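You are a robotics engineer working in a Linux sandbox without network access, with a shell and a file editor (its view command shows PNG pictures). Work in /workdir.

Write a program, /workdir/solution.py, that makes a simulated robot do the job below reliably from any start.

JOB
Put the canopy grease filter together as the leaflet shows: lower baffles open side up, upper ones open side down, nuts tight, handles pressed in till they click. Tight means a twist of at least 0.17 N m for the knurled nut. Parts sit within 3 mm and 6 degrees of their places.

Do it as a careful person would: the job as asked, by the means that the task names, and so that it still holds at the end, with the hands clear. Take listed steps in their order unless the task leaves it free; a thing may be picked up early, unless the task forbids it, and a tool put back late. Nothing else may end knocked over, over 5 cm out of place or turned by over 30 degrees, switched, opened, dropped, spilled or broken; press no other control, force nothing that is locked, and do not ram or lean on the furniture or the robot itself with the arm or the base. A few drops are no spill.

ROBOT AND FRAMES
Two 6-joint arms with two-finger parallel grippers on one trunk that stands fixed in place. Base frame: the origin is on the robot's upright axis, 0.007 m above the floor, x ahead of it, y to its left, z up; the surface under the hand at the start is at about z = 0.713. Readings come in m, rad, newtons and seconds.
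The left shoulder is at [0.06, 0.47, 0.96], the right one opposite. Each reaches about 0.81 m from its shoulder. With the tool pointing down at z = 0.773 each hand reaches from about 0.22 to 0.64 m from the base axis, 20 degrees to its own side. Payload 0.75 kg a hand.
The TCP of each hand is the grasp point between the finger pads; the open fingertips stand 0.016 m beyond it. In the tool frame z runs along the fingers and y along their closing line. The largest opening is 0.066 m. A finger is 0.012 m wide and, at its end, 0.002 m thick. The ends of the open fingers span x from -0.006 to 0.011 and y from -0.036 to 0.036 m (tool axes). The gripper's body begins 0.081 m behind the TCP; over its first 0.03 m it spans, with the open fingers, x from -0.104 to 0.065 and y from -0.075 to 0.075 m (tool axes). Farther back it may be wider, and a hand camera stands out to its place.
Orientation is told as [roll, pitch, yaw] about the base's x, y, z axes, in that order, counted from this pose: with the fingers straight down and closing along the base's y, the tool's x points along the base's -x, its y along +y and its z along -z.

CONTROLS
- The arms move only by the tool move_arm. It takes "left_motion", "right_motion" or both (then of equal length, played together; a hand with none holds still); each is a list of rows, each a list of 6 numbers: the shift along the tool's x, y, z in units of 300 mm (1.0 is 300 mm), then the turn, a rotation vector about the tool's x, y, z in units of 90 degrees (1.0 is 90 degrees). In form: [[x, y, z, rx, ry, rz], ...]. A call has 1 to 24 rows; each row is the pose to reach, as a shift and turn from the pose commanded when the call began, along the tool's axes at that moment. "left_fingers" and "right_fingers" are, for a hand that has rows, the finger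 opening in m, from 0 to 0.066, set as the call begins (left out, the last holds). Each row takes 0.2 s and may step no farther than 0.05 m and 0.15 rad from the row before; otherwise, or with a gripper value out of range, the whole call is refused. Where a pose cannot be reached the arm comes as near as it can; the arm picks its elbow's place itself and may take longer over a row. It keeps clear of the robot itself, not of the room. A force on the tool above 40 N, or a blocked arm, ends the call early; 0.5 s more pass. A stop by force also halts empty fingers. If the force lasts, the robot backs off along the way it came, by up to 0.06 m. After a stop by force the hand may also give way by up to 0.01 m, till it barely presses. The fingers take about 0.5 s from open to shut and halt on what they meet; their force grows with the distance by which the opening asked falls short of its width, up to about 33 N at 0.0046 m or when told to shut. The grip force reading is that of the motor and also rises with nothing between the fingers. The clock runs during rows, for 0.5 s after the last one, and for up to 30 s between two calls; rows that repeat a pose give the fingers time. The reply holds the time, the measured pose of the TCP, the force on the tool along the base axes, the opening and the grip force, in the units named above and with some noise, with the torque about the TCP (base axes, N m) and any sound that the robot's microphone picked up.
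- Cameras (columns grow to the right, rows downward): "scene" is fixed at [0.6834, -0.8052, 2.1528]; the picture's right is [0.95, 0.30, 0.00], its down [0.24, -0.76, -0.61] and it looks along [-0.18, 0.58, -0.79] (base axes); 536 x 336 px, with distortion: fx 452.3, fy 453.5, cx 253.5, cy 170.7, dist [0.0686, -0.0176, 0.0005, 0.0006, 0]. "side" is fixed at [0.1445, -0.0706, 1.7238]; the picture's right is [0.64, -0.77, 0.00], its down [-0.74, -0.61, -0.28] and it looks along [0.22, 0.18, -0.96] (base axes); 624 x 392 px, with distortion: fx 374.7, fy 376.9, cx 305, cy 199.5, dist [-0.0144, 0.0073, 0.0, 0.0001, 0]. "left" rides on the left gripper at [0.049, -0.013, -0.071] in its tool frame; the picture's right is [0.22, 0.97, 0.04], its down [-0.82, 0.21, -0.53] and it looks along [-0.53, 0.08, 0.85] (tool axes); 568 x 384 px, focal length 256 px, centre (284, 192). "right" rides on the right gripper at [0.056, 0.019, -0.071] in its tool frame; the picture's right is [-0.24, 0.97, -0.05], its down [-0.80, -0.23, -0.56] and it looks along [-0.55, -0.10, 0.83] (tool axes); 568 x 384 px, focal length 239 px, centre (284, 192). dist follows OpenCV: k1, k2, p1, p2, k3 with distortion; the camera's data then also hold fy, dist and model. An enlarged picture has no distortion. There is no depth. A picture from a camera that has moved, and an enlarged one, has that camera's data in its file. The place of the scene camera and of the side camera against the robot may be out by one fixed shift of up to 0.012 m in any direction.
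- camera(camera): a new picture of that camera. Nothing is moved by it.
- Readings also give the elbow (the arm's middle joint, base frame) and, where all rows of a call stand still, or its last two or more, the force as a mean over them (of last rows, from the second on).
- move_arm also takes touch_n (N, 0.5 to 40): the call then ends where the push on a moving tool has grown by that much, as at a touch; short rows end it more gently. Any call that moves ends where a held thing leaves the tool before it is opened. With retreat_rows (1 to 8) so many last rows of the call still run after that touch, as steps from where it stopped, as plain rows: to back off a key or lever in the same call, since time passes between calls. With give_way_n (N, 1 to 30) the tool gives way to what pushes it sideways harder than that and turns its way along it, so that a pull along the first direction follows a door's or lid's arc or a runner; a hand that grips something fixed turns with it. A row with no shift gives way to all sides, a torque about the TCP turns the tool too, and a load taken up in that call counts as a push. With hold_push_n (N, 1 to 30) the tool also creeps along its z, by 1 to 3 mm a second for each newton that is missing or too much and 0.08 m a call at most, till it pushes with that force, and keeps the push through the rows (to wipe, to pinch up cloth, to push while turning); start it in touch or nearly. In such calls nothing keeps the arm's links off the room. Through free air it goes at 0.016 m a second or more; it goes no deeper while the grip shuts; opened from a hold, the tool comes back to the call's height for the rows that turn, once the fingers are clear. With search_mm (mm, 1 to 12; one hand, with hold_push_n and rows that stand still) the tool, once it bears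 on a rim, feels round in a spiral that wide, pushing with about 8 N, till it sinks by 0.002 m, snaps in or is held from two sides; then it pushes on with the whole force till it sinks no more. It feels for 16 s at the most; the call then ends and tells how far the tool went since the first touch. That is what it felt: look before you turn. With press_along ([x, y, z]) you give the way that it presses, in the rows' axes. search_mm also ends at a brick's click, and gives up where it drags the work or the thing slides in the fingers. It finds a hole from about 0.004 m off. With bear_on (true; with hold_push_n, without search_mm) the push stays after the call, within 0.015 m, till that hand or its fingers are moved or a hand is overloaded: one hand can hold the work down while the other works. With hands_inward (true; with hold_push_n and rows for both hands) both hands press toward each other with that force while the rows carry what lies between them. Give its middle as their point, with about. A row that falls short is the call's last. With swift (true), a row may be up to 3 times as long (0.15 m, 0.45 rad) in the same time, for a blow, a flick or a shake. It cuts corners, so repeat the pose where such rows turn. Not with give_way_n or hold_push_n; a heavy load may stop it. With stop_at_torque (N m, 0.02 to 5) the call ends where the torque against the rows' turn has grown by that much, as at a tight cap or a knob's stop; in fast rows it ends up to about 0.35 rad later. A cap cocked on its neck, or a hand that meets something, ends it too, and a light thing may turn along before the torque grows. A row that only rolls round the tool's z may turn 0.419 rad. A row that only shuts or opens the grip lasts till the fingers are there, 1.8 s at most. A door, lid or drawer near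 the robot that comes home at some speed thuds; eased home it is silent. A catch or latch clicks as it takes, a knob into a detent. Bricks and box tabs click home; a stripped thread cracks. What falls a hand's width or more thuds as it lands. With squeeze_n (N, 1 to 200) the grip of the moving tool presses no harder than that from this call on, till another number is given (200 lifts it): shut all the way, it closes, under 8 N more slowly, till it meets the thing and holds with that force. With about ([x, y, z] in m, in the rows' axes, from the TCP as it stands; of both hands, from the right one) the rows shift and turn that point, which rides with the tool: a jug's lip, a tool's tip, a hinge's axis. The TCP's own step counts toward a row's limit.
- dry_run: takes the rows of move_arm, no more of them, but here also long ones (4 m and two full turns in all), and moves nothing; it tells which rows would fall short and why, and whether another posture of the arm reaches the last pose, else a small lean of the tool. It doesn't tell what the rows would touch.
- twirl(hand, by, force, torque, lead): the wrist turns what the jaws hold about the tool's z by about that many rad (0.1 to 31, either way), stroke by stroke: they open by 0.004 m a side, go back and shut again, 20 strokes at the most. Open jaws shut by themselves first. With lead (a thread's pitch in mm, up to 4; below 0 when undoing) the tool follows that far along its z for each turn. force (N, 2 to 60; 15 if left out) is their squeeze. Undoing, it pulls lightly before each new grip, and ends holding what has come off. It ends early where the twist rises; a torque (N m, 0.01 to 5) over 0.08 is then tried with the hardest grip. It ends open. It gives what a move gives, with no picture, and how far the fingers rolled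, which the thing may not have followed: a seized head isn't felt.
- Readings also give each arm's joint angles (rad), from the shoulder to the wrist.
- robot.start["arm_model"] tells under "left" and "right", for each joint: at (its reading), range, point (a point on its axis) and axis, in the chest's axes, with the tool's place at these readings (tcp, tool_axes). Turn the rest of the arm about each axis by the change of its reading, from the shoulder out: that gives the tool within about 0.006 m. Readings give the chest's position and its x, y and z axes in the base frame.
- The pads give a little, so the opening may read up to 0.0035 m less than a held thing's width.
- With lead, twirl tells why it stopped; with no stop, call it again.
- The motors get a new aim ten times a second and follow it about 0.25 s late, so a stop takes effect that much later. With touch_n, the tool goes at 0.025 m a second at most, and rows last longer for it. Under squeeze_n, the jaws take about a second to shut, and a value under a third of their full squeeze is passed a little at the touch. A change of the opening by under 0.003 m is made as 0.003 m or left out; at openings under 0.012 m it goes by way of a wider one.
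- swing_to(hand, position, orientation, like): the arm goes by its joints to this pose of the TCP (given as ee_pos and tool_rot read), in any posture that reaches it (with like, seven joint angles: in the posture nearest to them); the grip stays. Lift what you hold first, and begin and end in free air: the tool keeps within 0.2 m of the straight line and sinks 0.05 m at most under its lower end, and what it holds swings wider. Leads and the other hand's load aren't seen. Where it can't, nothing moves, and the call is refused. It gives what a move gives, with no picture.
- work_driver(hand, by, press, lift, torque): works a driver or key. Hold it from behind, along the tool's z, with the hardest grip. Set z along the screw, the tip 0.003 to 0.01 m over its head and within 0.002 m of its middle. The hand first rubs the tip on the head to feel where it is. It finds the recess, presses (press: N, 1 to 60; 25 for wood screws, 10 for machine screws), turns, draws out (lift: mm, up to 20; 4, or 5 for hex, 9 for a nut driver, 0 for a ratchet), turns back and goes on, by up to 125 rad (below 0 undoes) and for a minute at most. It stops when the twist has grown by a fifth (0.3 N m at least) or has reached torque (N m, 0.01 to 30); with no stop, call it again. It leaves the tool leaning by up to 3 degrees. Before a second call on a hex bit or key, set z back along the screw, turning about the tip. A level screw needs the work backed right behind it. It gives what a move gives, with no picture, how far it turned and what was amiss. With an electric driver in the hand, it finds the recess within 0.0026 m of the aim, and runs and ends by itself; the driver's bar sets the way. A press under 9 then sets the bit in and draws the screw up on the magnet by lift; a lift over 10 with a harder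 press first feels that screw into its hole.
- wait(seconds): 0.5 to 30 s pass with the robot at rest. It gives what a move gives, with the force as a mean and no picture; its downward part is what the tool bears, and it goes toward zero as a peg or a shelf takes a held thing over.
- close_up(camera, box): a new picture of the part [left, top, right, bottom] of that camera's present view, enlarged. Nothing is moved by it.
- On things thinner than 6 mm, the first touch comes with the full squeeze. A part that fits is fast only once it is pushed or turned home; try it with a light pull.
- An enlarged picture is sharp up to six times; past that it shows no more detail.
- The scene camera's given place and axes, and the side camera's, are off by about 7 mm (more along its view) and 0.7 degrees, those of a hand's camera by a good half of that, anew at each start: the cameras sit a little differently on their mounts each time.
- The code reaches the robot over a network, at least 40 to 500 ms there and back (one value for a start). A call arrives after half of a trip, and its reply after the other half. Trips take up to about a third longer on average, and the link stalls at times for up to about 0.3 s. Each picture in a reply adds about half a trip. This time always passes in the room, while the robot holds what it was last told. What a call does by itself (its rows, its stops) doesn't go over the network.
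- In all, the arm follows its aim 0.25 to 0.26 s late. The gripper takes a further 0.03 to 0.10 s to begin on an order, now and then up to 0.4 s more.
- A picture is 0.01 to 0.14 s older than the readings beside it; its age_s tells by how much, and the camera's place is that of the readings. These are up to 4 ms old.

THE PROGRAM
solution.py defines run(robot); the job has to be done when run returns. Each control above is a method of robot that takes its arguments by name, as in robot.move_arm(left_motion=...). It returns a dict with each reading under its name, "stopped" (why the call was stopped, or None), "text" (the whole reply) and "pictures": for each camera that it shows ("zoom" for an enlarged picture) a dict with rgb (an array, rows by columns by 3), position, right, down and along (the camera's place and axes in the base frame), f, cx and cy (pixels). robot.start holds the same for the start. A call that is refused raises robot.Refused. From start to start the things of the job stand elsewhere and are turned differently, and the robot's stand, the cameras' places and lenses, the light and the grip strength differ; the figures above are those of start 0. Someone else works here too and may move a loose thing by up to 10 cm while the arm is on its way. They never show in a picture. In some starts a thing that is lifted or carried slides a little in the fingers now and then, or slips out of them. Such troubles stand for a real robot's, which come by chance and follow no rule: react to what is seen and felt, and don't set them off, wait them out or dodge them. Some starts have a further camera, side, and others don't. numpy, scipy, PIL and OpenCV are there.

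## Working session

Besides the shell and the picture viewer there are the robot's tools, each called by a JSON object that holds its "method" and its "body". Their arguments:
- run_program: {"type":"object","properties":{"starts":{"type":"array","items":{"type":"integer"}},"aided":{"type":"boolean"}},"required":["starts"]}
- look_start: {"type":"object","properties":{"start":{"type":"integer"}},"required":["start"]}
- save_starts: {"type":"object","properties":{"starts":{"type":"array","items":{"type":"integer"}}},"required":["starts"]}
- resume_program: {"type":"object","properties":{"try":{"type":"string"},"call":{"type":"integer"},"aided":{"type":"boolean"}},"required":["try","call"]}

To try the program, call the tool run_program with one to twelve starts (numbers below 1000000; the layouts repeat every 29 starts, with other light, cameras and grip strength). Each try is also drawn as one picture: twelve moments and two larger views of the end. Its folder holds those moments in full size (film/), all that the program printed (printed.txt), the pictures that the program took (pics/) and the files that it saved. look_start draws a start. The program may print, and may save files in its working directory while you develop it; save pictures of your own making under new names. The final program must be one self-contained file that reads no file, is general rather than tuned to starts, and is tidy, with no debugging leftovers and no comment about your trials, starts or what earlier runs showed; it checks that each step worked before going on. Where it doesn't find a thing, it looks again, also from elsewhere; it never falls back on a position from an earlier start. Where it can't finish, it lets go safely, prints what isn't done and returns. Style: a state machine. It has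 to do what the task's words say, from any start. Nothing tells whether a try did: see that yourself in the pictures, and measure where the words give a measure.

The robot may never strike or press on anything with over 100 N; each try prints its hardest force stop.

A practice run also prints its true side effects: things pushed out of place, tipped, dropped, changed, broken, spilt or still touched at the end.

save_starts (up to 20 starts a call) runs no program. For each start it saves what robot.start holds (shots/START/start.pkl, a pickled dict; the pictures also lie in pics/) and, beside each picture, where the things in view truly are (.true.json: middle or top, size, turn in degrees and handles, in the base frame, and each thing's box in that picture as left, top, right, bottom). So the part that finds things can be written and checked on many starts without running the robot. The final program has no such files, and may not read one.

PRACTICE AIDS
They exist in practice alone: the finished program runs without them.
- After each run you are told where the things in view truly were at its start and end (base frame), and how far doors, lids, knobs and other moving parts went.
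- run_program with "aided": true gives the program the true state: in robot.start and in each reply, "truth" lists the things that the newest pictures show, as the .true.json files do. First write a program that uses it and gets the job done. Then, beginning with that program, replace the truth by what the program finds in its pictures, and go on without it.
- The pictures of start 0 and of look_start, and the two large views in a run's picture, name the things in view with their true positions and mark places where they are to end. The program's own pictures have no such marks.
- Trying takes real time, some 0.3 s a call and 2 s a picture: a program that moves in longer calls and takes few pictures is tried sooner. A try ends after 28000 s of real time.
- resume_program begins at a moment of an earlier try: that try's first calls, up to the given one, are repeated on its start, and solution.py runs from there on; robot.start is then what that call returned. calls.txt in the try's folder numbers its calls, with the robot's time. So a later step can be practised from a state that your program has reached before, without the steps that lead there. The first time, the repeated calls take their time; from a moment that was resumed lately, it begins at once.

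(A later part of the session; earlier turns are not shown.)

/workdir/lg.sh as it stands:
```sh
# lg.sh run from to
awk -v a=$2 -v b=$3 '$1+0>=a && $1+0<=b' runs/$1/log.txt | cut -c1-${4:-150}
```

```bash
cd /workdir && cat src/55_table.py
```

```text
WORK_LOW, WORK_HIGH, ROUGH_LEVEL = np.array([0.15, -0.47]), np.array([0.8, 0.72]), 0.72
SHOULDER = np.array([0.06, 0.47, 0.96])
KIT = {"comb": 2, "block": 1, "handle": 2, "strip": 2, "baffle": 9, "nut": 4}
LEAST_LIKENESS = {"comb": 0.5, "block": 0.5, "handle": 0.57, "strip": 0.58, "baffle": 0.6, "nut": 0.64}
STANCES = {"baffle": [np.eye(4), UPSIDE_DOWN],
           "handle": [pose([0, 0, 10 * MM]), pose([0, 0, 5.7 * MM], rot_x(np.pi / 2)),
                      pose([0, 0, 11.5 * MM], rot_x(np.pi / 2))]}


def fallen_stances(kind):
    """The ways in which a part may lie on other things."""
    length = 2 * SHAPES[kind].high[0] / MM
    rolls = (0, 30, -30, 60, -60, 90, -90, 150, -150, 180)[:6 if kind in ("strip", "block") else None]
    return [resting(kind, rot_y(np.arctan2(rise, length)) @ rot_x(roll * DEG), low * MM) for roll in rolls
            for low in range(0, 50, 7) for rise in (0, 7, 14, 22, 30, 40, 52, 66) if low + rise / 2 < 50]


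class Table:
    """What lies where: the frame, the loose parts, and the fitted parts with their seats in the frame."""

    def __init__(self, frame):
        self.frame, self.level, self.parts, self.fitted = frame, frame.pose[2, 3], [], {}
        self.wall = pose([0, 0.59, 0])
        self.leaflet = pose([0.58, 0.2, 0], rot_z(-np.pi / 2))
        self.area = None

    @property
    def assembly(self):
        return [self.frame, *self.fitted]

    @property
    def bodies(self):
        return self.assembly + self.parts

    def of_kind(self, kind):
        return [part for part in self.parts if part.kind == kind]

    def missing(self, kind):
        return KIT[kind] - sum(body.kind == kind for body in self.bodies)

    def set_frame(self, place):
        self.frame.pose = pose([*place[:2, 3], self.level], rot_z(heading(place)))
        for part, seat in self.fitted.items():
            part.pose = self.frame.pose @ seat

    def beside_frame(self, points):
        """How far points lie beside the frame, seen from above; below zero over it."""
        return (np.abs(apply(inv(self.frame.pose), points)) - self.frame.shape.high)[..., :2].max(-1)

    def way_round(self, start, end):
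        """The corners by which to go round the frame instead of over it."""
        corners = apply(self.frame.pose, np.array([(-1, -1, 0), (1, -1, 0), (1, 1, 0), (-1, 1, 0)]) * (self.frame.shape.high + 0.025))
        ways = [list(way) for count in range(4) for way in itertools.permutations(corners, count)]

        def cost(way):
            points = np.linspace([start, *way], [*way, end], 30)
            risk = 1 + 8 * (self.beside_frame(points) < 0.012).mean(0)
            return (risk * norm((points[-1] - points[0])[:, :2])).sum()

        return min(ways, key=cost)

    def overlaps(self, body, others, least=6 * MM):
        return any(min(other.distance(body.core).min(), 1 if other is self.frame else body.distance(other.core).min())
                   < (MM if "handle" in (body.kind, other.kind) else least) for other in others)

    def lies_flat(self, part):
        return abs(part.bottom - self.level) < 3 * MM and np.abs(part.pose[2, :3]).max() > 0.9995

    def near(self, body):
        """The bodies that may hide some of this one."""
        return [other for other in self.bodies if other is not body and other.distance(body.core).min() < 45 * MM]

    def try_out(self, views, body, doubt, tries=0):
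        """Fits a body that may lie about there; tells how like it the best views look."""
        best, others = best_views(views, body), self.near(body)
        if len(best) < min(len(views), 2):
            return 0
        shown, unknown = [tinted(view, body.kind) for view in best], Unknown(body, doubt, body.middle)
        if tries:
            unknown.move(hunt(shown, [body], unknown, others, tries)[0])
        fit(shown, [body], [unknown], others, (3, 2, 1.2) if doubt[0, 0] > MM ** 2 else (2, 1.2), 6.0)
        if body.kind == "handle":
            fit(best, [body], [unknown], others, (2, 1.2), 6.0)
        return likeness(best, body, others)

    def lying(self, kind, evidence, views):
        """Parts of a kind that may lie as they were laid out, and how like them the views look."""
        bodies = [Body(kind, place) for stance in STANCES.get(kind, [np.eye(4)])
                  for _, place in evidence.matches(Body(kind, raised(stance, self.level)), 3 * self.missing(kind) + 8)]
        play = (3, [10, 5, 5]) if kind == "handle" else ([3, 3, 0.6], [0.2, 0.2, 2])
        return [(self.try_out(views, body, spread(*play, body.pose[:3, :3])), body, 6 * MM) for body in bodies
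                if not self.overlaps(body, self.bodies) and (self.area is None or self.room(body.core).min() > -10 * MM)]

    def fallen(self, kind, evidence, views):
        """The same for parts that may lie anyhow."""
        matches = [match for stance in fallen_stances(kind) for match in evidence.matches(Body(kind, raised(stance, self.level)), 2)]
        bodies = []
        for merit, place in sorted(matches, key=lambda match: -match[0]):
            body = Body(kind, place)
            if (merit > 0.2 and len(bodies) < 24 and self.room(body.middle) > -10 * MM
                    and sum(norm(body.middle - other.middle) < 10 * MM for other in bodies) < 8):
                bodies.append(body)
        found = [(self.try_out(views, body, spread(3, [10, 5, 5], body.pose[:3, :3])) - 0.03, body, MM) for body in bodies]
        return [item for item in found if item[1].bottom > self.level - 6 * MM and not self.overlaps(item[1], self.assembly, MM)]

    def handles(self, views, low, high):
        """Handles that may lie anyhow where the views are blue, and how like them the views look."""
        if self.area is not None:
            low, high = np.clip([low, high], self.area.min(0) - 0.08, self.area.max(0) + 0.08)
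        cell, corner = 4 * MM, np.r_[low, self.level]
        points = corner + cell * np.moveaxis(np.indices((np.r_[high - low, 0.09] / cell + 1).astype(int)), 0, -1)
        volume = blue_share(views, points.reshape(-1, 3)).reshape(points.shape[:3]) ** 2
        volume[volume > 0.05] *= self.distance(points[volume > 0.05], room=False) > 2 * MM
        bodies = [Body("handle", place) for place in handles_in(volume * (self.room(points) > -5 * MM), corner, cell, 14)]
        found = [(self.try_out(views, body, spread(3, [10, 5, 5], body.pose[:3, :3])) - 0.03, body, MM) for body in bodies]
        return [item for item in found if item[1].bottom > self.level - 6 * MM
                and np.median(self.distance(apply(item[1].pose, SPINE), room=False)) > 3 * MM]

    def yellow_spots(self, views, low, high):
        """The places, on the table or on things, where a nut may lie by its colour."""
        points = np.concatenate([grid(low, high, self.level + height * MM, 3 * MM) for height in range(9, 60, 8)])
        support = np.minimum(points[:, 2] - self.level, self.distance(points - 8 * MM * UP, room=False))
        points = points[(self.room(points) > 7 * MM) & (support < 10 * MM)]
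        merits = yellowness(views, points, [body for body in self.bodies if body.kind == "nut"])
        for _ in range(2 * self.missing("nut") + 3):
            if merits.max(initial=0) > 0.02:
                spot = points[merits.argmax()]
                DEV['merit'] = merits.max()  #dev
                near = norm((points - spot) * [1, 1, 0.6]) < 17 * MM
                yield np.average(points, 0, merits ** 2 * near * (points[:, 2] == spot[2]))
                merits[near] = 0

    def nuts(self, views, low, high):
        """Nuts in all the ways in which they may lie at yellow spots, and how like them the views look."""
        found = []
        for spot in self.yellow_spots(views, low, high):
            lying = spot[2] < self.level + 20 * MM
            leaning = self.distance(spot[None], room=False)[0] < 14 * MM
            for tilt in range(0, 181, 30):
                for rotation in rot_z(np.arange(0, 360, 30 if tilt % 180 else 360) * DEG) @ rot_x(tilt * DEG):
                    body = Body("nut", pose([*spot[:2], self.level]) @ resting("nut", rotation))
                    aloft = Body("nut", shifted(body.pose, spot - body.middle))
                    body.merit = aloft.merit = DEV['merit']  #dev
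                    if lying and tilt % 90 == 0:
                        found.append((self.try_out(views, body, spread([3, 3, 1], [0.3, 0.3, 12]), 300), body, MM))
                    if leaning:
                        found.append((self.try_out(views, aloft, spread(3, 10)) - 0.1, aloft, MM))
        return found

    def find(self, views, low, high, anyhow=False, guesses=(), caution=0.0):
        """Adds the parts still missing that the views show between these corners, or as guessed."""
        @functools.cache
        def evidence(tint):
            shown = [tinted(view, tint) for view in views]
            return Evidence([unexplained(view, self.bodies) for view in shown] if anyhow and not tint else shown, low, high, self.level)

        for kind in filter(self.missing, KIT):
            found = [(self.try_out(views, body, spread([0.7, 0.4, 1], [0.5, 0.7, 0.15], body.pose[:3, :3])), body, MM) for body in map(copy.copy, guesses) if body.kind == kind]
            if found: print('guesses', np.sort([f[0] for f in found])[::-1][:6])  #dev
            edges = evidence(kind if kind == "handle" else None)
            found += self.lying(kind, edges, views)
            if anyhow:
                by_colour = {"nut": self.nuts, "handle": self.handles}.get(kind)
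                found += by_colour(views, low, high) if by_colour else self.fallen(kind, edges, views)
            if kind == "nut":
                found = [(share + nut_bonus(views, nut), nut, least) for share, nut, least in found if share > 0.5]
            DEV['found'] = found  #dev
            out, missing = [], self.missing(kind)  #dev
            for share, body, least in sorted(found, key=lambda item: -item[0]):
                if not self.overlaps(body, self.parts, least): out.append('%.2f' % share + ('/%.2f' % body.merit if hasattr(body, 'merit') else ''))  #dev
                if share > LEAST_LIKENESS[kind] + caution and self.missing(kind) and not self.overlaps(body, self.parts, least):
                    self.parts.append(body)
                    if anyhow: print('found', kind, (body.middle - self.level * UP) / MM, round(heading(body.pose) / DEG), body.pose[2, :3])  #dev
            print(kind, *out[:missing], '|', *out[missing:missing + 1])  #dev

    def confirm(self, part, views):
        """Refines where a part lies; tells whether it is there at all."""
        before, others = part.pose, self.near(part)
        doubt = spread([2.5, 2.5, 0.6], [0.3, 0.3, 1.5]) if self.lies_flat(part) else spread([2, 2, 1], [1, 0.5, 2], part.pose[:3, :3])
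        locate([tinted(view, part.kind) for view in views], [part], Unknown(part, doubt, part.middle), others, 500)
        if part.kind == "handle":
            fit(views, [part], [Unknown(part, doubt / 4, part.middle)], others, (2, 1, 0.7))
        share = likeness(views, part, others)
        if len(views) == 1 or share < .6: print('confirm', part.kind, round(share, 2), step_between(before, part.pose) / SC)  #dev
        if share < 0.45:
            part.pose = before
        return share >= 0.45

    def follow_frame(self, views):
        """Finds the frame anew, if the views show it."""
        best = best_views(views, self.frame, 4)
        if not best or coverage(best, self.frame.skin).mean() < 0.7:
            return
        results, places = [], [self.frame.pose]
        for place in places:
            self.set_frame(place)
            share, _ = locate(best, self.assembly, Unknown(self.assembly, spread([6, 6, 0.5], [0.1, 0.1, 3])), self.parts)
            results.append((share, self.frame.pose))
            if share < 0.45 and len(places) == 1:
                matches = Evidence(views, WORK_LOW, WORK_HIGH, self.level).matches(Body("frame", pose(self.level * UP)), 4)
                places += [place for _, place in matches]
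        share, place = max(results, key=lambda result: result[0])
        print('follow', round(share, 2), step_between(places[0], place) / SC)  #dev
        self.set_frame(place if share > 0.4 else places[0])

    def update(self, views, low, high, guesses, caution=0.0):
        """Drops the parts that the views no longer show at their places, and seeks all that are missing."""
        self.follow_frame(views)
        for part in list(self.parts):
            if coverage(views, part.core).min() > 0.6 and not self.confirm(part, best_views(views, part)):
                self.parts.remove(part)
        self.find(views, low, high, True, guesses, caution)

    def check_face(self, views, baffle):
        """Corrects which way up a baffle lies, by all views of it so far; tells how sure that is."""
        if abs(baffle.pose[2, 2]) < 0.9:
            return 9
        for view in best_views(views, baffle, 10):
            baffle.reliefs[view.pose.tobytes()] = relief(view, baffle, self.near(baffle))
        votes = sum(np.clip((value - 0.1) / 0.06, -1.5, 1) for value in baffle.reliefs.values() if value is not None)
        if votes and (votes > 0) != baffle.upright:
            print('flip', baffle.middle, np.array([v for v in baffle.reliefs.values() if v]))  #dev
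            baffle.pose = baffle.pose @ UPSIDE_DOWN
            doubt = spread([6, 1, 0.5], [0.2, 0.2, 0.5], baffle.pose[:3, :3])
            locate(best_views(views, baffle), [baffle], Unknown(baffle, doubt), self.near(baffle))
        return abs(votes)

    def shows_collar(self, view, nut):
        """Whether a close view shows a collar on top of this nut."""
        turned = Body("nut", flipped(nut) if nut.upright else nut.pose)
        share, _ = locate([view], [turned], Unknown(turned, spread([1.5, 1.5, 1], 0.3), turned.middle), tries=500)
        outline = Outline(view, turned, gap=2.0)
        support = outline.support()[np.abs(norm(outline.local[:, :2]) - COLLAR * MM) < MM]
        return support.sum() > (1.24 - share) * len(support)

    def find_bounds(self, views):
        """Finds the foot of the wall on the left and that of the leaflet behind the parts."""
        corners = np.concatenate([body.corners for body in self.bodies])
        line = Body("line", pose(self.level * UP), Shape([box((-205, 205), (0, 0.3), (0, 0.3))], spacing=4 * MM))

        def foot(low, high, way, play):
            for _, place in Evidence(views, low, high, self.level).matches(line, 40):
                turned = wrap(heading(place) - way, np.pi)
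                place = pose(place[:3, 3], rot_z(way + turned))
                x, y, _ = apply(inv(place), corners).T
                if abs(turned) < play and -0.12 < y[np.abs(x) < 0.17].max(initial=-1) < 6 * MM:
                    yield place

        x, y, _ = self.frame.pose[:3, 3]
        self.wall = next(foot((0.15, corners[:, 1].max() - 0.05), (0.9, 0.9), 0, 0.35), pose([0, corners[:, 1].max(), 0]))
        across = heading(self.wall) - np.pi / 2
        self.leaflet = next((place for place in foot((x + 0.12, -0.15), (0.9, 0.6), across, 0.07) if abs(place[1, 3] - y) < 0.13),
                            pose([corners[np.abs(corners[:, 1] - y) < 0.17, 0].max(), y, 0], rot_z(across)))
        corners = np.r_[corners, apply(self.leaflet, [(-0.35, -0.005, 0), (0.35, -0.005, 0)])]
        self.area = cv2.convexHull(np.float32(corners[:, :2]))[:, 0]
        print("bounds", [(v[:2, 3], round(heading(v) / DEG)) for v in (self.wall, self.leaflet)])  #dev

    def inside(self, point):
        """How far a point lies within the part of the table on which the kit was laid out."""
        return cv2.pointPolygonTest(self.area, tuple(point[:2].tolist()), True)

    def room(self, points):
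        """How far points stay from the wall, the leaning leaflet, and the robot's own base plate and shoulders."""
        wall = -apply(inv(self.wall), points)[..., 1]
        local = apply(inv(self.leaflet), points)
        leaflet = np.maximum(np.abs(local[..., 0]) - 0.22, 0.6 * (points[..., 2] - self.level) - 0.8 * local[..., 1])
        plate = np.maximum(points[..., 0] - 0.175, points[..., 2] - 0.86)
        shoulder = np.hypot(points[..., 0] - SHOULDER[0], np.abs(points[..., 1]) - SHOULDER[1]) - 0.075
        return np.minimum(np.minimum(wall, leaflet), np.minimum(plate, shoulder))

    def distance(self, points, ignore=(), room=True):
        """How far points stay from the room and all things in it, up to 25 mm."""
        result = np.minimum(self.room(points) + (not room), 25 * MM)
        x, y, z = np.moveaxis(points, -1, 0)
        for body in self.bodies:
            if body not in ignore:
                low, high = body.corners.min(0) - 25 * MM, body.corners.max(0) + 25 * MM
                near = (z < high[2]) & (y > low[1]) & (y < high[1]) & (x > low[0]) & (x < high[0])
                if near.any():
                    result[near] = np.minimum(result[near], body.distance(points[near]))
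        return result

    def clearance(self, places, opening, ignore=()):
        """How much room a hand has at each of these poses; it needs more, the farther from its fingertips."""
        if len(places) > 1000:
            return np.concatenate([self.clearance(half, opening, ignore) for half in np.array_split(places, 2)])
        points = carried(places, HULL + opening * HULL_OPENING)
        above_table = np.where(HULL_OPENING[:, 1] == 0, points[..., 2] - self.level, 1)
        return (np.minimum(self.distance(points, ignore), above_table) - 0.04 * (TIP[2] - HULL[:, 2])).min(-1)

    def free_spots(self, part, up, count=40000):
        """Poses at which the part, with this direction of it upright, would lie clear of all else; and by how much.
        Where room is scarce it may stick out a little from where the kit was laid out."""
        cell, low = 2 * MM, self.area.min(0) - 0.2
        lying, found = Body(part.kind, resting(part.kind, righting(up))), []
        for overhang in (0, 0, 0, 10 * MM, 20 * MM, 20 * MM, 30 * MM, 30 * MM):
            free = np.zeros(((np.ptp(self.area, axis=0) + 0.4) / cell).astype(int)[::-1], np.uint8)
            cv2.fillConvexPoly(free, np.int32((self.area - low) / cell), 1)
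            cv2.polylines(free, [np.int32((self.area - low) / cell)], True, 1, 1 + int(2 * overhang / cell))
            for body in self.bodies:
                if body is not part and body not in part.riders:
                    cv2.fillConvexPoly(free, cv2.convexHull(np.int32((body.corners[:, :2] - low) / cell)), 0)
            spots = np.c_[RANDOM.uniform(self.area.min(0), self.area.max(0), (count, 2)), np.full(count, self.level)]
            places = pose(spots, rot_z(RANDOM.uniform(-np.pi, np.pi, count)))
            distances = cv2.distanceTransform(free, cv2.DIST_L2, 3) * cell
            for points in (lying.corners, np.r_[lying.skin, lying.core]):
                points = carried(places, points)
                column, row = np.moveaxis((points[..., :2] - low) / cell, -1, 0).astype(int)
                room = np.minimum(distances[row, column], self.room(points)).min(1)
                places, room = places[room > 5 * MM], room[room > 5 * MM]
            found.append((places @ lying.pose, room))
            if sum(len(room) for _, room in found) > 200:
                break
        return map(np.concatenate, zip(*found))
```

```bash
cd /workdir && cat src/90_job.py src/95_run.py
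```

```text
# ---------------------------------------------------------------------------
# The job, as a state machine. Each state is a method that returns the next.
# ---------------------------------------------------------------------------

MOST_SETBACKS, MOST_MOVES = 12, 40


def facing(part, step):
    """1 if a part lies as the step wants it, 0 on its side, -1 the other way up."""
    return face_up(part) @ step.seats[0][2, :3]


def needs_turning(part, step):
    return facing(part, step) < (0 if part.kind == "handle" else 1)


class Job(Fitter):
    def __init__(self, robot):
        super().__init__(robot)
        self.step = self.arm = self.part = self.seat = None
        self.setbacks = self.moves = 0

    def free_seats(self, step):
        return np.array([seat for seat in step.seats
                         if all(norm(seat[:3, 3] - taken[:3, 3]) > 3 * MM for taken in self.table.fitted.values())])

    def goals(self, step):
        """The poses in the frame at which a part of this step may be let go."""
        return pose(step.release * UP) @ turned_seats(step.kind, self.free_seats(step))

    def entered_seat(self, part):
        """The free seat in which a part lies, or into which it only has to be turned or pressed."""
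        seats = turned_seats(part.kind, self.free_seats(self.step)) if self.step and part.kind == self.step.kind else []
        return next((seat for seat in seats if self.has_entered(part, seat, self.step)), None)

    def wanted(self):
        """The loose parts that the present step can use; of the baffles, those that need the least turning."""
        parts = self.table.of_kind(self.step.kind)
        if self.step.kind != "baffle":
            return parts
        best = max([facing(part, self.step) for part in parts] + [0 if self.table.missing("baffle") else -1])
        return [part for part in parts if facing(part, self.step) == best]

    def onward(self, arm, part, grasps):
        """For each grasp, what it costs to go on with the part: to turn it over, or to bring it to a seat."""
        step = next((step for step in STEPS if step.kind == part.kind and len(self.free_seats(step))), None)
        if step is None:
            return np.zeros(len(grasps))
        if needs_turning(part, step):
            return np.where(tilts(part, grasps, step.seats[0][2, :3]).any(1), 0, np.inf)
        return self.seat_efforts(arm, part, grasps, self.goals(step)).min(0)

    def prepare(self):
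        self.find_frame()
        self.calibrate()
        self.survey()
        return self.choose

    def choose(self):
        table = self.table
        table.set_frame(table.frame.pose)
        self.step = next((step for step in STEPS if len(self.free_seats(step))), None)
        self.moves += 1
        if self.moves > MOST_MOVES:
            return self.finish
        if self.step is None:
            return self.verify
        for part in table.parts:
            if self.entered_seat(part) is not None:
                self.part, self.seat = part, self.entered_seat(part)
                return self.regrip if part.kind in ("nut", "handle") else self.inspect
        parts = self.wanted()
        strays = [part for part in table.parts if table.beside_frame(part.core).min() < 0]
        if strays and not set(strays) & set(parts):
            self.part = min(strays, key=lambda part: part.kind != "block")
            return self.clear
        if self.step.kind in ("comb", "strip") and self.moves < 5:
            for self.part in table.of_kind("nut"):
                if self.cramped(self.part) and np.isfinite(self.best_grasp(self.part)[0]):
                    return self.clear
        if self.step.kind == "nut" and not any(self.can_turn(arm, table.frame.pose @ self.goals(self.step)).any() for arm in self.arms):
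            return self.pull_frame
        parts = [part for part in parts if part in strays] or parts
        if not parts:
            raise Trouble(f"there is no part left for the {self.step.name}")
        costs = np.array([np.inf if self.piled_on(part) else self.best_grasp(part, self.onward)[0] for part in parts])
        hardest_first = self.step.kind in ("nut", "handle")
        self.part = parts[np.where(np.isfinite(costs), -costs if hardest_first else costs, 100 + RANDOM.random(len(parts))).argmin()]
        return self.fetch if np.isfinite(costs.min()) else self.make_room

    def make_room(self):
        """Frees a part that no hand can take: drags it, or moves what is in the way."""
        blocked = self.part
        for self.part in self.piled_on(blocked) + [blocked] + self.obstacles(blocked):
            if not self.piled_on(self.part) and np.isfinite(self.best_grasp(self.part)[0]):
                return self.clear
            cost, *how = self.best_drag(self.part)
            print('== drag', self.part.kind, self.part.middle[:2], cost)  #dev
            if np.isfinite(cost):
                self.drag(self.part, *how)
                return self.review
        self.part = blocked
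        self.misses.append(blocked.pose)
        raise (Rethink if len(self.misses) <= 4 else Trouble)(f"no hand can get at the {blocked.kind}")

    def clear(self):
        cost, arm, grasp = self.best_grasp(self.part, self.aside_efforts)
        print('== clear', self.part.kind, cost)  #dev
        if self.piled_on(self.part) or not np.isfinite(cost):
            return self.make_room
        self.take(arm, self.part, grasp)
        self.lift(arm)
        self.put_down(arm, self.best_spot(arm, self.onward))
        return self.review if self.part.kind == "handle" else self.choose

    def pull_frame(self):
        table = self.table
        arm, baffle, grasp, shift, in_the_way = self.best_pull(self.free_seats(self.step))
        print('== pull', arm.name, shift / MM, [p.kind for p in in_the_way])  #dev
        if in_the_way:
            self.part = min(in_the_way, key=lambda part: part.kind != "block")
            return self.clear
        self.part = table.frame
        self.check_frame(self.hover(arm, baffle.pose @ grasp))
        self.grip(arm, baffle, grasp)
        start = arm.pose
        arm.move(shifted(start, shift - MM * UP), pace=0.006, rest=1)
        table.set_frame(arm.pose @ inv(start) @ table.frame.pose)
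        self.let_go(arm)
        self.check_frame(self.look_at(table.frame.skin, arms=[arm]), doubt=spread([3, 3, 0.7], [0.2, 0.2, 3]))
        return self.choose

    def fetch(self):
        cost, self.arm, grasp = self.best_grasp(self.part, self.onward)
        print('== fetch', self.step.name, round(cost, 2), self.arm.name, self.part.middle[:2], apply(grasp, TIP) / MM, grasp[:3, 2])  #dev
        self.take(self.arm, self.part, grasp)
        self.lift(self.arm)
        return self.turn_over if needs_turning(self.part, self.step) else self.bring

    def change_grip(self):
        """Puts the part down where it can be taken in a better way."""
        self.put_down(self.arm, self.best_spot(self.arm, self.onward))
        return self.choose

    def turn_over(self):
        tilt = tilts(self.part, self.arm.grasp[None], self.step.seats[0][2, :3])[0]
        print('== turn', face_up(self.part), tilt)  #dev
        if not tilt.any():
            return self.change_grip
        self.put_down(self.arm, self.best_spot(self.arm, up=tilt))
        return self.review

    def bring(self):
        arm, step, goals = self.arm, self.step, self.goals(self.step)
        places = self.table.frame.pose @ goals
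        cost = self.seat_efforts(arm, arm.load, arm.grasp[None], goals)[:, 0]
        cost += 0.1 * np.abs(arm.inverse(places @ arm.grasp) - arm.joints).max(1)
        cost += 3 * norm(places[:, :3, 3] - arm.tip) if step.kind == "nut" else -0.5 * norm(places[:, :3, 3] - arm.shoulder)
        if not np.isfinite(cost.min()):
            return self.change_grip
        self.seat = raised(goals[cost.argmin()], -step.release)
        ways = {"baffle": self.lay_baffle, "nut": self.start_nut, "handle": self.set_handle}
        ways.get(step.kind, self.thread_on)(arm, self.seat, step)
        if step.kind == "nut" or step.kind == "handle" and can_press(arm.grasp):
            return self.fasten
        self.let_go(arm)
        return self.inspect

    def inspect(self):
        """Looks from three sides how the part lies that was let go in the frame."""
        DEV['tag'] = 'inspect'  #dev
        views = self.look_round(self.part.skin, [], 3, self.arm and [self.arm])
        if not self.lies_in_seat(self.part, self.seat, self.step, views):
            raise Trouble(f"the {self.part.kind} does not lie in its seat")
        return self.regrip if self.part.kind == "handle" else self.tick_off

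    def regrip(self):
        """Takes hold of a nut or handle that stands in its seat but isn't fast yet."""
        part = self.part
        cost, self.arm, grasp = self.best_grasp(part)
        if not np.isfinite(cost):
            raise Trouble(f"the {part.kind} can't be reached in its seat")
        self.take(self.arm, part, grasp)
        return self.fasten

    def fasten(self):
        if self.part.kind == "nut":
            self.tighten(self.arm, self.part, self.seat)
        else:
            self.click_in(self.arm, self.seat, self.step)
        self.let_go(self.arm)
        if self.part.kind == "handle" and not self.part.clicked:
            raise Trouble("the handle has popped out again")
        return self.tick_off

    def tick_off(self):
        self.table.parts.remove(self.part)
        self.table.fitted[self.part] = self.seat
        self.setbacks = self.moves = 0
        self.misses.clear()
        return self.choose

    def verify(self):
        """Looks whether all nuts and handles are still in their seats; any that isn't is done again."""
        table = self.table
        DEV['tag'] = 'verify'  #dev
        views = self.look_round(table.frame.skin, [], 5)
        for step in STEPS[-2:]:
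            for part, seat in list(table.fitted.items()):
                if part.kind == step.kind and not self.lies_in_seat(part, seat, step, views):
                    del table.fitted[part]
                    table.parts.append(part)
                    self.step, self.part = step, part
                    raise Trouble(f"a {part.kind} is not in its seat")
        return self.finish

    def after(self, trouble):
        """The state to go on with when a step has not worked."""
        print(f"Setback: {trouble}")
        if isinstance(trouble, Rethink):
            return self.change_grip if self.arm and self.arm.load else self.choose
        self.setbacks += 1
        if self.setbacks > MOST_SETBACKS + 3:
            return self.report
        return self.free_hands if self.table.area is not None or self.setbacks > 3 else self.prepare

    def free_hands(self):
        for arm in self.arms:
            if arm.load and self.entered_seat(arm.load) is None:
                arm.rise(15 * MM)
                try:
                    spot = self.best_spot(arm)
                except Trouble:
                    self.unload(arm)
                else:
                    self.put_down(arm, spot)
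            elif arm.tip[2] < self.table.level + 0.1:
                self.let_go(arm)
        return self.review if self.setbacks <= MOST_SETBACKS and self.table.area is not None else self.finish

    def guesses(self):
        """Where a part may be without having fallen: where it was left, in a free seat, or on its way into one."""
        step = self.step or STEPS[0]
        guesses = [Body(step.kind, self.table.frame.pose @ place) for seat in self.free_seats(step) for place in perches(step, seat)]
        return guesses + [Body(self.part.kind, self.part.pose)] if self.part else guesses

    def review(self):
        """Looks anew at how things lie, round the last part worked on and then ever farther out."""
        table, views, part = self.table, [], self.part or self.table.frame
        if part in table.parts:
            table.parts.remove(part)
        points = grid(WORK_LOW + [0.015, 0.04], WORK_HIGH - 0.04, table.level + 0.02, 0.03)
        points = points[table.room(points) > 0]
        apart = norm((points[:, None] - part.skin)[..., :2]).min(1)
        DEV['tag'] = 'review'  #dev
        for stage, reach in enumerate((0.05, 0.13, 0.25, 1, 1)):
            near = points[apart < apart.min() + reach]
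            self.sweep(views, near, self.arms, 5 + int(5 * reach), 2.5)
            print('review', reach, len(views))  #dev
            table.update(views, near.min(0)[:2] - 0.06, near.max(0)[:2] + 0.06, self.guesses(), 0.07 * (reach < 1))
            if not any(map(table.missing, KIT)) and stage >= self.setbacks // 3:
                break
        self.check_faces(views)
        return self.choose

    def finish(self):
        for arm in self.arms:
            self.park(arm)
        return self.report

    def report(self):
        undone = [f"{len(self.free_seats(step))} of the {step.name}" for step in STEPS if len(self.free_seats(step))]
        print("Not done: " + ", ".join(undone) if undone else "The filter is put together.")


def run(robot):
    job = Job(robot)
    state = job.prepare
    while state:
        try:
            state = state()
        except (Trouble, robot.Refused) as trouble:
            state = job.after(trouble)
```

```bash
cd /workdir && cat g.sh lp.sh; sh g.sh 057/53 0 300 '' 200 | grep -n -i 'comb\|load\|confirm\|take' | head -50
```

```text
# g.sh 047/118 from to [exclude] [width]
sh lg.sh $(echo $1 | sed 's/\//_start/') $2 $3 | sed 's/np.float64//g;s/\(\.[0-9][0-9]\)[0-9]*/\1/g;s/  */ /g;s/\[ /[/g;s/ \]/]/g' | grep -E -v "^[0-9]* (frame|side|follow|${4:-zzz})" | cut -c1-${5:-130}
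# lp.sh run/start [pattern] : compact log
grep -E "${2:-==|pins|Setback|<|inspect|Not done|put tog}" runs/$(echo $1 | sed 's/\//_start/')/log.txt | sed 's/np.float64//g;s/\(\.[0-9]\)[0-9]*/\1/g;s/  */ /g;s/\[ /[/g;s/ \]/]/g' | cut -c1-${3:-150}
2:63 comb 0.82 0.79 | 0.38
10:65 confirm baffle 0.78 [1.66 0.14 0.14 0.12 -0.21 0.07]
11:70 take left baffle room 12.5 (1, array([1.09, 1.34])) (1, array([0.78, 0.38])) w 29.2 2.9 [0.82 -1.76 0.75 -0.4 -0.03 0.02]
12:72 load [0.75 0.71] 0.27 [-0.88 -0.33 0.67 -0.9 0.11 0.38]
13:74 load [0.76 0.72] 0.26 [-0.27 -0.05 0.14 -0.22 -0.06 0.01]
15:79 load [0.75 0.69] 0.28 [-0.12 -0.03 0.16 0.03 -0.01 0.02]
20:90 confirm baffle 0.79 [-0.25 -0.69 0.33 -0.26 -0. 0.04]
21:95 take left baffle room 9.6 (0, array([0.71, 1.64])) (2, array([1.36, 0.25])) w 29.2 2.2 [0.84 -0.55 0.25 -0.06 -0.29 -0.11]
22:97 load [0.68 0.65] 0.27 [-0.13 0.21 0.34 0.77 -0.05 -0.06]
23:99 load [0.69 0.61] 0.22 [0.42 0.1 0.01 0.31 -0.15 -0.03]
25:103 load [0.73 0.67] 0.26 [0.11 -0.02 0.11 0.26 -0.08 0.08]
30:114 confirm baffle 0.73 [2.42 -0.2 0.04 -0.16 -0.03 -0.52]
31:120 take left baffle room 14.5 (0, array([0.29, 0.5])) (2, array([2.01, 1.99])) w 30.7 3.1 [1.77 -0.92 1.86 -0.17 -0.25 -0.23]
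32:122 load [0.45 0.58] 0.21 [-1.57 -1.71 -1.86 -10.36 -0.5 0.25]
33:124 load [0.65 0.57] 0.13 [0. -0.14 -0.22 -0.42 0.14 0.09]
35:130 load [0.65 0.59] 0.24 [0.08 0.51 0.4 0.07 -0.43 0.06]
40:141 confirm baffle 0.79 [-0.62 0.19 0.48 0.06 0.06 0.38]
41:146 take right baffle room 15.8 (1, array([0.56, 0.47])) (1, array([1.74, 0.05])) w 29.2 6.9 [1.2 0.82 -0.05 0.48 -0.27 -0.05]
42:148 load [0.77 0.72] 0.29 [0.47 0.38 0.54 0.66 -0.1 -0.24]
44:150 load [0.78 0.73] 0.29 [-0.35 0.14 0.19 0.47 0.06 -0.03]
46:156 confirm baffle 0.78 [0.51 1.08 0.22 -0.16 0.09 -0.16]
47:160 take left baffle room 15.8 (1, array([1.74, 0.33])) (0, array([0.81, 0.46])) w 29.2 2.7 [1.16 -0.83 -0.37 -0.22 0.02 -0.07]
48:162 load [0.72 0.67] 0.28 [-0.02 -0.24 -0.42 -0.9 -0.3 0.24]
49:164 load [0.69 0.62] 0.26 [-0.13 -0.14 -0.06 -0.45 0.1 -0.04]
51:168 load [0.75 0.69] 0.27 [0.44 0.03 -0.03 -0.29 -0.24 0.12]
56:180 confirm baffle 0.77 [0.54 -0.27 0.89 -0.03 -0.06 0.38]
57:184 take right baffle room 15.8 (1, array([0.48, 0.95])) (0, array([1.89, 0.26])) w 29.2 3.1 [2.92 -0.59 0.14 0.06 -0.25 -0.32]
58:186 load [0.72 0.68] 0.20 [-0.35 0.23 0.1 0.3 0.07 -0.52]
60:188 load [0.8 0.74] 0.29 [-0.05 0.12 0.01 0.38 -0.12 -0.]
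62:195 confirm baffle 0.78 [1.62 2.69 0.3 0.1 0.01 -0.4]
63:201 take left baffle room 15.8 (0, array([1.94, 1.97])) (2, array([1.78, 2.03])) w 29.2 0.6 [-1.13 0.21 -1.38 0.12 0.21 -0.22]
64:203 load [0.74 0.68] 0.28 [-0.02 0.14 -0.5 0.52 0.09 -0.27]
65:205 load [0.72 0.67] 0.26 [0.16 0.12 -0.32 0.54 0.08 -0.04]
67:210 load [0.74 0.67] 0.25 [-0.38 0.03 0.05 0.46 0.02 0.13]
72:220 confirm nut 0.83 [1.42 0.36 -0.09 -0.01 0. -0.11]
73:225 take left nut room 9.3 (1, array([0.4 , 2.06])) (1, array([0.87, 0.36])) w 22.3 -0.1 [0.24 -0.77 -0.37 -0.03 -0.26 -0.05]
74:227 load [0.82 0.77] 0 [0.32 0.27 0.22 0.02 -0. 0.]
76:229 load [0.85 0.81] 0 [0.02 0.07 -0.15 0. 0. 0.]
77:232 == fetch combs 2.04 left [0.35 0.43] [0. 0. 12.] [0. 0. -1.]
78:234 confirm comb 0.5 [4.33 7.56 0.77 0.15 -0.29 -0.56]
79:238 take left comb room 15.8 (1, array([1.83, 2.82])) (0, array([0.93, 0.15])) w 17.0 5.9 [1.08 -1.5 -0.39 -0.21 -0.2 0.03]
80:240 load [0.47 0.47 0.41] 0 [0.56 0.46 0.28 0.32 -0.01 -0.27]
81:244 load [0.51 0.4 0.44] 0 [-0.12 0.25 0.71 0.5 -0.08 0.02]
83:249 load [0.5 0.39 0.46] 0 [-1.91 -0.04 -0.66 0.3 0.56 -0.23]
89:253 load [0.46 0.43 0.51] 0 [14.59 0.18 -2.73 0.12 8.51 -0.16]
92:266 inspect comb 0.39 0 [-0.33 -0.49 28.37 -0.8 0.98 0.06] 0.2
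93:266 Setback: the comb does not lie in its seat
96:277 comb 0.43 | 0.43
99:294 comb 0.47 | 0.45
```

```bash
cd /workdir && cat src/50_find.py
```

```text
# ---------------------------------------------------------------------------
# Finding parts. The edges of many views are laid onto level planes, where
# those of that height add up; matches in them are then tried on the views.
# ---------------------------------------------------------------------------

CELL = 1.5 * MM
SPINE = np.array([(x, 0, 22) for x in range(-35, 36, 7)] + [(side * PIN_X, 0, z) for side in SIDES for z in range(3, 16, 3)]) * MM
HALO = np.array([(x, y, z) for x in (-18, 18) for y, z in ((0, 6), (0, 36), (-14, 22), (14, 22))]
                + [(side * 50, 0, z) for side in SIDES for z in (8, 22)]) * MM


def edge_pixels(view):
    """The view's edge pixels, the direction in which each edge runs, and its strength."""
    if view.edges is None:
        grey = view.tone.mean(2, keepdims=True)
        tone = cv2.GaussianBlur(1000 * (grey + 2 * (view.tone - grey)), (0, 0), 0.7)
        dx, dy = cv2.Scharr(tone, -1, 1, 0, scale=0.25), cv2.Scharr(tone, -1, 0, 1, scale=0.25)
        edges = cv2.Canny(dx.astype(np.int16), dy.astype(np.int16), 150, 300, L2gradient=True)
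        found = np.nonzero(edges * view.free)
        sine, cosine = (cv2.GaussianBlur(x.sum(2), (0, 0), 1.2)[found] for x in (2 * dx * dy, dx * dx - dy * dy))
        angle, size = np.arctan2(sine, cosine) / 2, np.hypot(sine, cosine) ** 0.5
        view.edges = np.c_[found[::-1]], np.c_[-np.sin(angle), np.cos(angle)], size / (size + 200)
    return view.edges


class Evidence:
    def __init__(self, views, low, high, level):
        self.low, self.planes = np.asarray(low), {}
        self.size = ((np.asarray(high) - self.low) / CELL / 4).astype(int) * 4
        grid = np.stack(np.meshgrid(*[np.arange(1.5, n, 4) for n in self.size]), -1) * CELL + self.low
        grid = np.dstack([grid, np.full(grid.shape[:2], level + 10 * MM)])
        cover, records = 0, []
        for view in views:
            cover = cover + sharpness(view.pose, view.focal, grid) * view.shows(view.project(grid), 0)
            pixels, run, strength = edge_pixels(view)
            points = view.on_level(pixels, level)
            run = (view.on_level(pixels + run / np.abs(run).max(1, keepdims=True), level) - points) @ [1, 1j, 0]
            vote = strength * sharpness(view.pose, view.focal, points) * np.minimum(np.abs(run) / CELL, 3) * np.exp(2j * np.angle(run))
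            records.append((points, (view.pose[:3, 3] - points) / (view.pose[2, 3] - level), vote))
        self.points, self.rise, self.votes = map(np.concatenate, zip(*records))
        self.cover = cv2.resize(np.float32(cover), tuple(self.size))

    def cells(self, points):
        column, row = np.moveaxis(np.clip((points[..., :2] - self.low) / CELL + 0.5, 0, self.size - 1).astype(int), -1, 0)
        return row * self.size[0] + column

    def plane(self, height):
        """Per cell, the mean edge at this height, as a complex number at twice the edge's angle."""
        key = round((height - self.points[0, 2]) / (2 * MM))
        if key not in self.planes:
            cells = self.cells(self.points + key * 2 * MM * self.rise)
            total = np.dstack([np.bincount(cells, part, self.size.prod()).reshape(self.size[::-1])
                               for part in (self.votes.real, self.votes.imag)]).astype(np.float32)
            total[[0, -1]] = total[:, [0, -1]] = 0
            self.planes[key] = cv2.GaussianBlur(total, (0, 0), 1.0) * 2.5 / (self.cover[..., None] + 0.1)
        return self.planes[key]

    def matches(self, body, count):
        """The best merits and places for a body, which is given as it lies but at x = y = 0."""
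        shape = body.shape
        points, along = apply(body.pose, shape.points), shape.along @ body.pose[:3, :3].T
        up = body.pose[2, :3]
        shown = (np.abs(along[:, 2]) < 0.5) & ((shape.first @ up > 0.1) != (shape.second @ up > 0.1))
        shown |= np.minimum(shape.first @ up, shape.second @ up) > 0.99
        shown &= ~shape.hides(shape.points, 9 * up)
        points, angles = points[shown], np.angle(along[shown] @ [1, 1j, 0])
        flat = points @ [1, 1j, 0]
        weights = np.where(np.abs(np.cos(angles)) < 0.7, 2.5 if np.ptp(points[:, 0]) > 0.15 else 1, 1)
        order = np.argsort(np.angle(flat - flat.mean()))
        chosen = order[np.searchsorted(np.cumsum(weights[order]), (np.arange(90) + 0.5) / 90 * weights.sum())]

        def merit(origins, yaws, chosen):
            total = 0
            for k in chosen:
                spot = origins + flat[k] * yaws
                cells = self.cells(np.stack([spot.real, spot.imag], -1))
                edge = self.plane(points[k, 2]).view(np.complex64).ravel()[cells]
                total = total + np.clip((edge * (yaws * yaws * np.exp(2j * angles[k])).conj()).real, -0.1, 0.5)
            return total / len(chosen)

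        origins, yaws = [], []
        for anchor in chosen[7::15]:
            plane = cv2.GaussianBlur(self.plane(points[anchor, 2]), (0, 0), 1.0).view(np.complex64)[..., 0]
            rows, columns = np.nonzero(np.abs(self.plane(points[anchor, 2]).view(np.complex64)[..., 0]) > 0.3)
            for side in SIDES:
                yaws.append(side * np.exp(1j * (np.angle(plane[rows, columns]) / 2 - angles[anchor])))
                origins.append(self.low @ [1, 1j] + (columns + 1j * rows) * CELL - flat[anchor] * yaws[-1])
        origins, yaws = np.concatenate(origins), np.concatenate(yaws)
        best = np.argsort(-merit(origins, yaws, chosen[::5]))[:3000]
        origins, yaws = origins[best], yaws[best]
        merits = merit(origins, yaws, chosen)
        places = []
        while len(places) < count and len(merits) and merits.max() > 0.15:
            k = merits.argmax()
            places.append((merits[k], pose((origins[k].real, origins[k].imag, 0), rot_z(np.angle(yaws[k]))) @ body.pose))
            apart = (origins + flat.mean() * yaws - origins[k] - flat.mean() * yaws[k]) / yaws[k]
            merits[(np.abs(apart.real) < 0.4 * np.ptp(points[:, 0])) & (np.abs(apart.imag) < 6 * MM)] = 0
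        return places


def sharpness(camera, focal, points):
    """From 0 to 1: how finely a camera shows a level surface at these points."""
    sight = camera[..., :3, 3] - points
    grain = norm(sight) ** 2 / np.maximum(sight[..., 2], MM) / focal
    return 1 / (1 + (grain / (1.5 * MM)) ** 3)


def best_views(views, body, count=5):
    points = apply(body.pose, body.shape.points[::len(body.shape.points) // 40])
    worth = np.array([(sharpness(view.pose, view.focal, points) * view.shows(view.project(points))).mean() for view in views])
    return [views[k] for k in np.argsort(-worth)[:count] if worth[k] > max(0.1, 0.3 * worth.max())]


def tinted(view, kind):
    """For handles, the view with all but blue left out."""
    if kind != "handle":
        return view
    if view.blue is None:
        view.blue = copy.copy(view)
        view.blue.tone = np.dstack([np.clip(view.tone[..., 2] - view.tone[..., 0], 0.15, 0.6)] * 3)
        view.blue.edges = view.blue.distances = None
    view.blue.pose = view.pose
    return view.blue


def coverage(views, points):
    """For each point, by how many sharp views it is shown."""
    return sum((sharpness(view.pose, view.focal, points) * view.shows(view.project(points), 8) for view in views),
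               np.zeros(len(points)))


def unexplained(view, bodies):
    """The view without the edges that these bodies account for."""
    pixels, run, strength = edge_pixels(view)
    known = np.zeros((*view.free.shape, 2), np.float32)
    for outline in (Outline(view, body, gap=3.0) for body in bodies):
        column, row = np.round(outline.pixels).astype(int).T
        known[row, column] = ((outline.run @ [[1], [1j]]) ** 2).view(float)
    known = cv2.blur(known, (5, 5))[pixels[:, 1], pixels[:, 0]] @ [25, 25j]
    new = (known.conj() * (run @ [1, 1j]) ** 2).real < 0.9
    result = copy.copy(view)
    result.edges = pixels[new], run[new], strength[new]
    return result


def blueness(views, handle, others):
    """The share of a handle's bar and posts that the views show as blue."""
    points, tints = apply(handle.pose, SPINE), []
    for view in views:
        shown = view.shows(view.project(points))
        for other in others:
            shown &= other is handle or ~other.shape.hides(apply(inv(other.pose), points), apply(inv(other.pose), view.pose[:3, 3]))
        tints += list(view.sample(view.project(points)[None])[0, shown] @ [-1, 0, 1])
    return np.greater(tints, 0.1).sum() / (len(tints) + 1)


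def blue_share(views, points):
    """For each point, the share of the views that show blue there."""
    total, cover = np.zeros((2, len(points)))
    for view in views:
        pixels = view.project(points)
        shown = view.shows(pixels)
        column, row = np.round(pixels[shown]).astype(int).T
        weight = sharpness(view.pose, view.focal, points[shown])
        total[shown] += weight * (tinted(view, "handle").tone[row, column, 0] > 0.25)
        cover[shown] += weight
    return total / (cover + 0.7)


def handles_in(volume, corner, cell, count):
    """The poses at which a handle best fills the blue cells of a volume."""
    def merit(places):
        cells = (carried(places, np.r_[SPINE, HALO]) - corner) / cell
        blue = map_coordinates(volume, np.moveaxis(cells, -1, 0), order=1)
        return blue[:, :len(SPINE)].mean(1) - 0.5 * blue[:, len(SPINE):].mean(1)

    seeds = corner + cell * np.argwhere(volume >= 0.6 * volume.max())
    places = pose(RANDOM.choice(seeds, 60000), Rotation.random(60000, RANDOM).as_matrix()) @ pose(-RANDOM.choice(SPINE, 60000))
    for scatter in (1, 0.7, 0.5, 0.3, 0):
        merits, best = merit(places), []
        order = np.argsort(-merits)[:5000]
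        places, marks = places[order], carried(places[order], SPINE[[0, 11, 16, 10]])
        while len(best) < count and len(places):
            best.append(places[0])
            other = np.minimum(norm(marks - marks[0]).max(1), norm(marks - marks[0, ::-1]).max(1)) > 12 * MM
            places, marks = places[other], marks[other]
        steps = RANDOM.normal(size=(300, 6)) * scatter * [3 * MM, 3 * MM, 3 * MM, 0.25, 0.1, 0.1]
        places = np.r_[best, (np.array(best)[:, None] @ pose(steps[:, :3] + SPINE[5], turn(steps[:, 3:])) @ pose(-SPINE[5])).reshape(-1, 4, 4)]
    return best


def likeness(views, body, others, sigma=1.3):
    """From 0 to 1: how well the views bear out both the long and the short edges of a body."""
    outlines = [Outline(view, body, others) for view in views]
    support = np.concatenate([outline.support(sigma) for outline in outlines])
    along = body.shape.along[np.concatenate([outline.index for outline in outlines])]
    if body.kind == "nut":
        axes = [unit(view.project(body.middle) - view.project(body.pose[:3, 3])) for view in views]
        along = np.concatenate([np.c_[outline.run @ axis, outline.across @ axis] for outline, axis in zip(outlines, axes)])
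    if body.kind == "handle":
        along, support = np.c_[along[:, 0], norm(along[:, 1:])], support * blueness(views, body, others)
    return np.sqrt(np.prod([support[group].sum() / (group.sum() + 2) for group in np.abs(along.T[:2]) > 0.7]))


def relief(view, baffle, others):
    """How unevenly a baffle's top is shaded when seen from the side; None if the view can't tell."""
    x, y = np.meshgrid(np.arange(-80, 81, 8) * MM, np.arange(-10, 11) * MM)
    top = apply(baffle.pose, np.dstack([x, y, np.full(x.shape, baffle.shape.high[2] * baffle.upright)]))
    pixels, eye = view.project(top), view.pose[:3, 3]
    shown = view.shows(pixels)
    for other in others:
        back = inv(other.pose)
        shown &= ~other.shape.hides(apply(back, top.reshape(-1, 3) - 2 * MM * UP), apply(back, eye)).reshape(x.shape)
    _, aside, above = apply(inv(baffle.pose), eye)
    if shown.all(0).sum() < 5 or not 0.4 < abs(aside / above) < 1.7:
        return None
    profile = view.sample(pixels[:, shown.all(0)]).mean(2)
    return np.ptp(np.median(profile - profile.mean(0), 1))


def yellowness(views, points, known):
    """By how much the views show each of these points yellower than the table, but for the known nuts."""
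    total, cover = np.zeros((2, len(points)))
    for view in views:
        if view.yellow is None:
            tint = cv2.GaussianBlur(view.tone[..., 0] - view.tone[..., 2], (0, 0), 1.5)
            tint = np.clip(tint - np.quantile(tint[::4, ::4], 0.8) - 0.05, 0, 0.35)
            view.yellow = cv2.GaussianBlur(cv2.morphologyEx(tint, cv2.MORPH_CLOSE, np.ones((15, 15))), (0, 0), 5)
        tint = view.yellow.copy()
        for nut in known:
            if apply(inv(view.pose), nut.middle)[2] > 0.03:
                cv2.fillConvexPoly(tint, cv2.convexHull(np.int32(view.project(nut.corners))), 0)
        pixels = view.project(points)
        shown = view.shows(pixels)
        column, row = pixels[shown].astype(int).T
        weight = sharpness(view.pose, view.focal, points[shown])
        total[shown] += weight * tint[row, column]
        cover[shown] += weight
    return total / (cover + 1)


def nut_bonus(views, nut):
    """What to add to a nut's likeness for its colour, and for the faint edges of its collar."""
    yellow = yellowness(best_views(views, nut), nut.middle[None], ())[0]
    return np.interp(yellow, (0.035, 0.04, 0.15), (-1, -0.055, 0)) + 0.11 * (not nut.upright)
```

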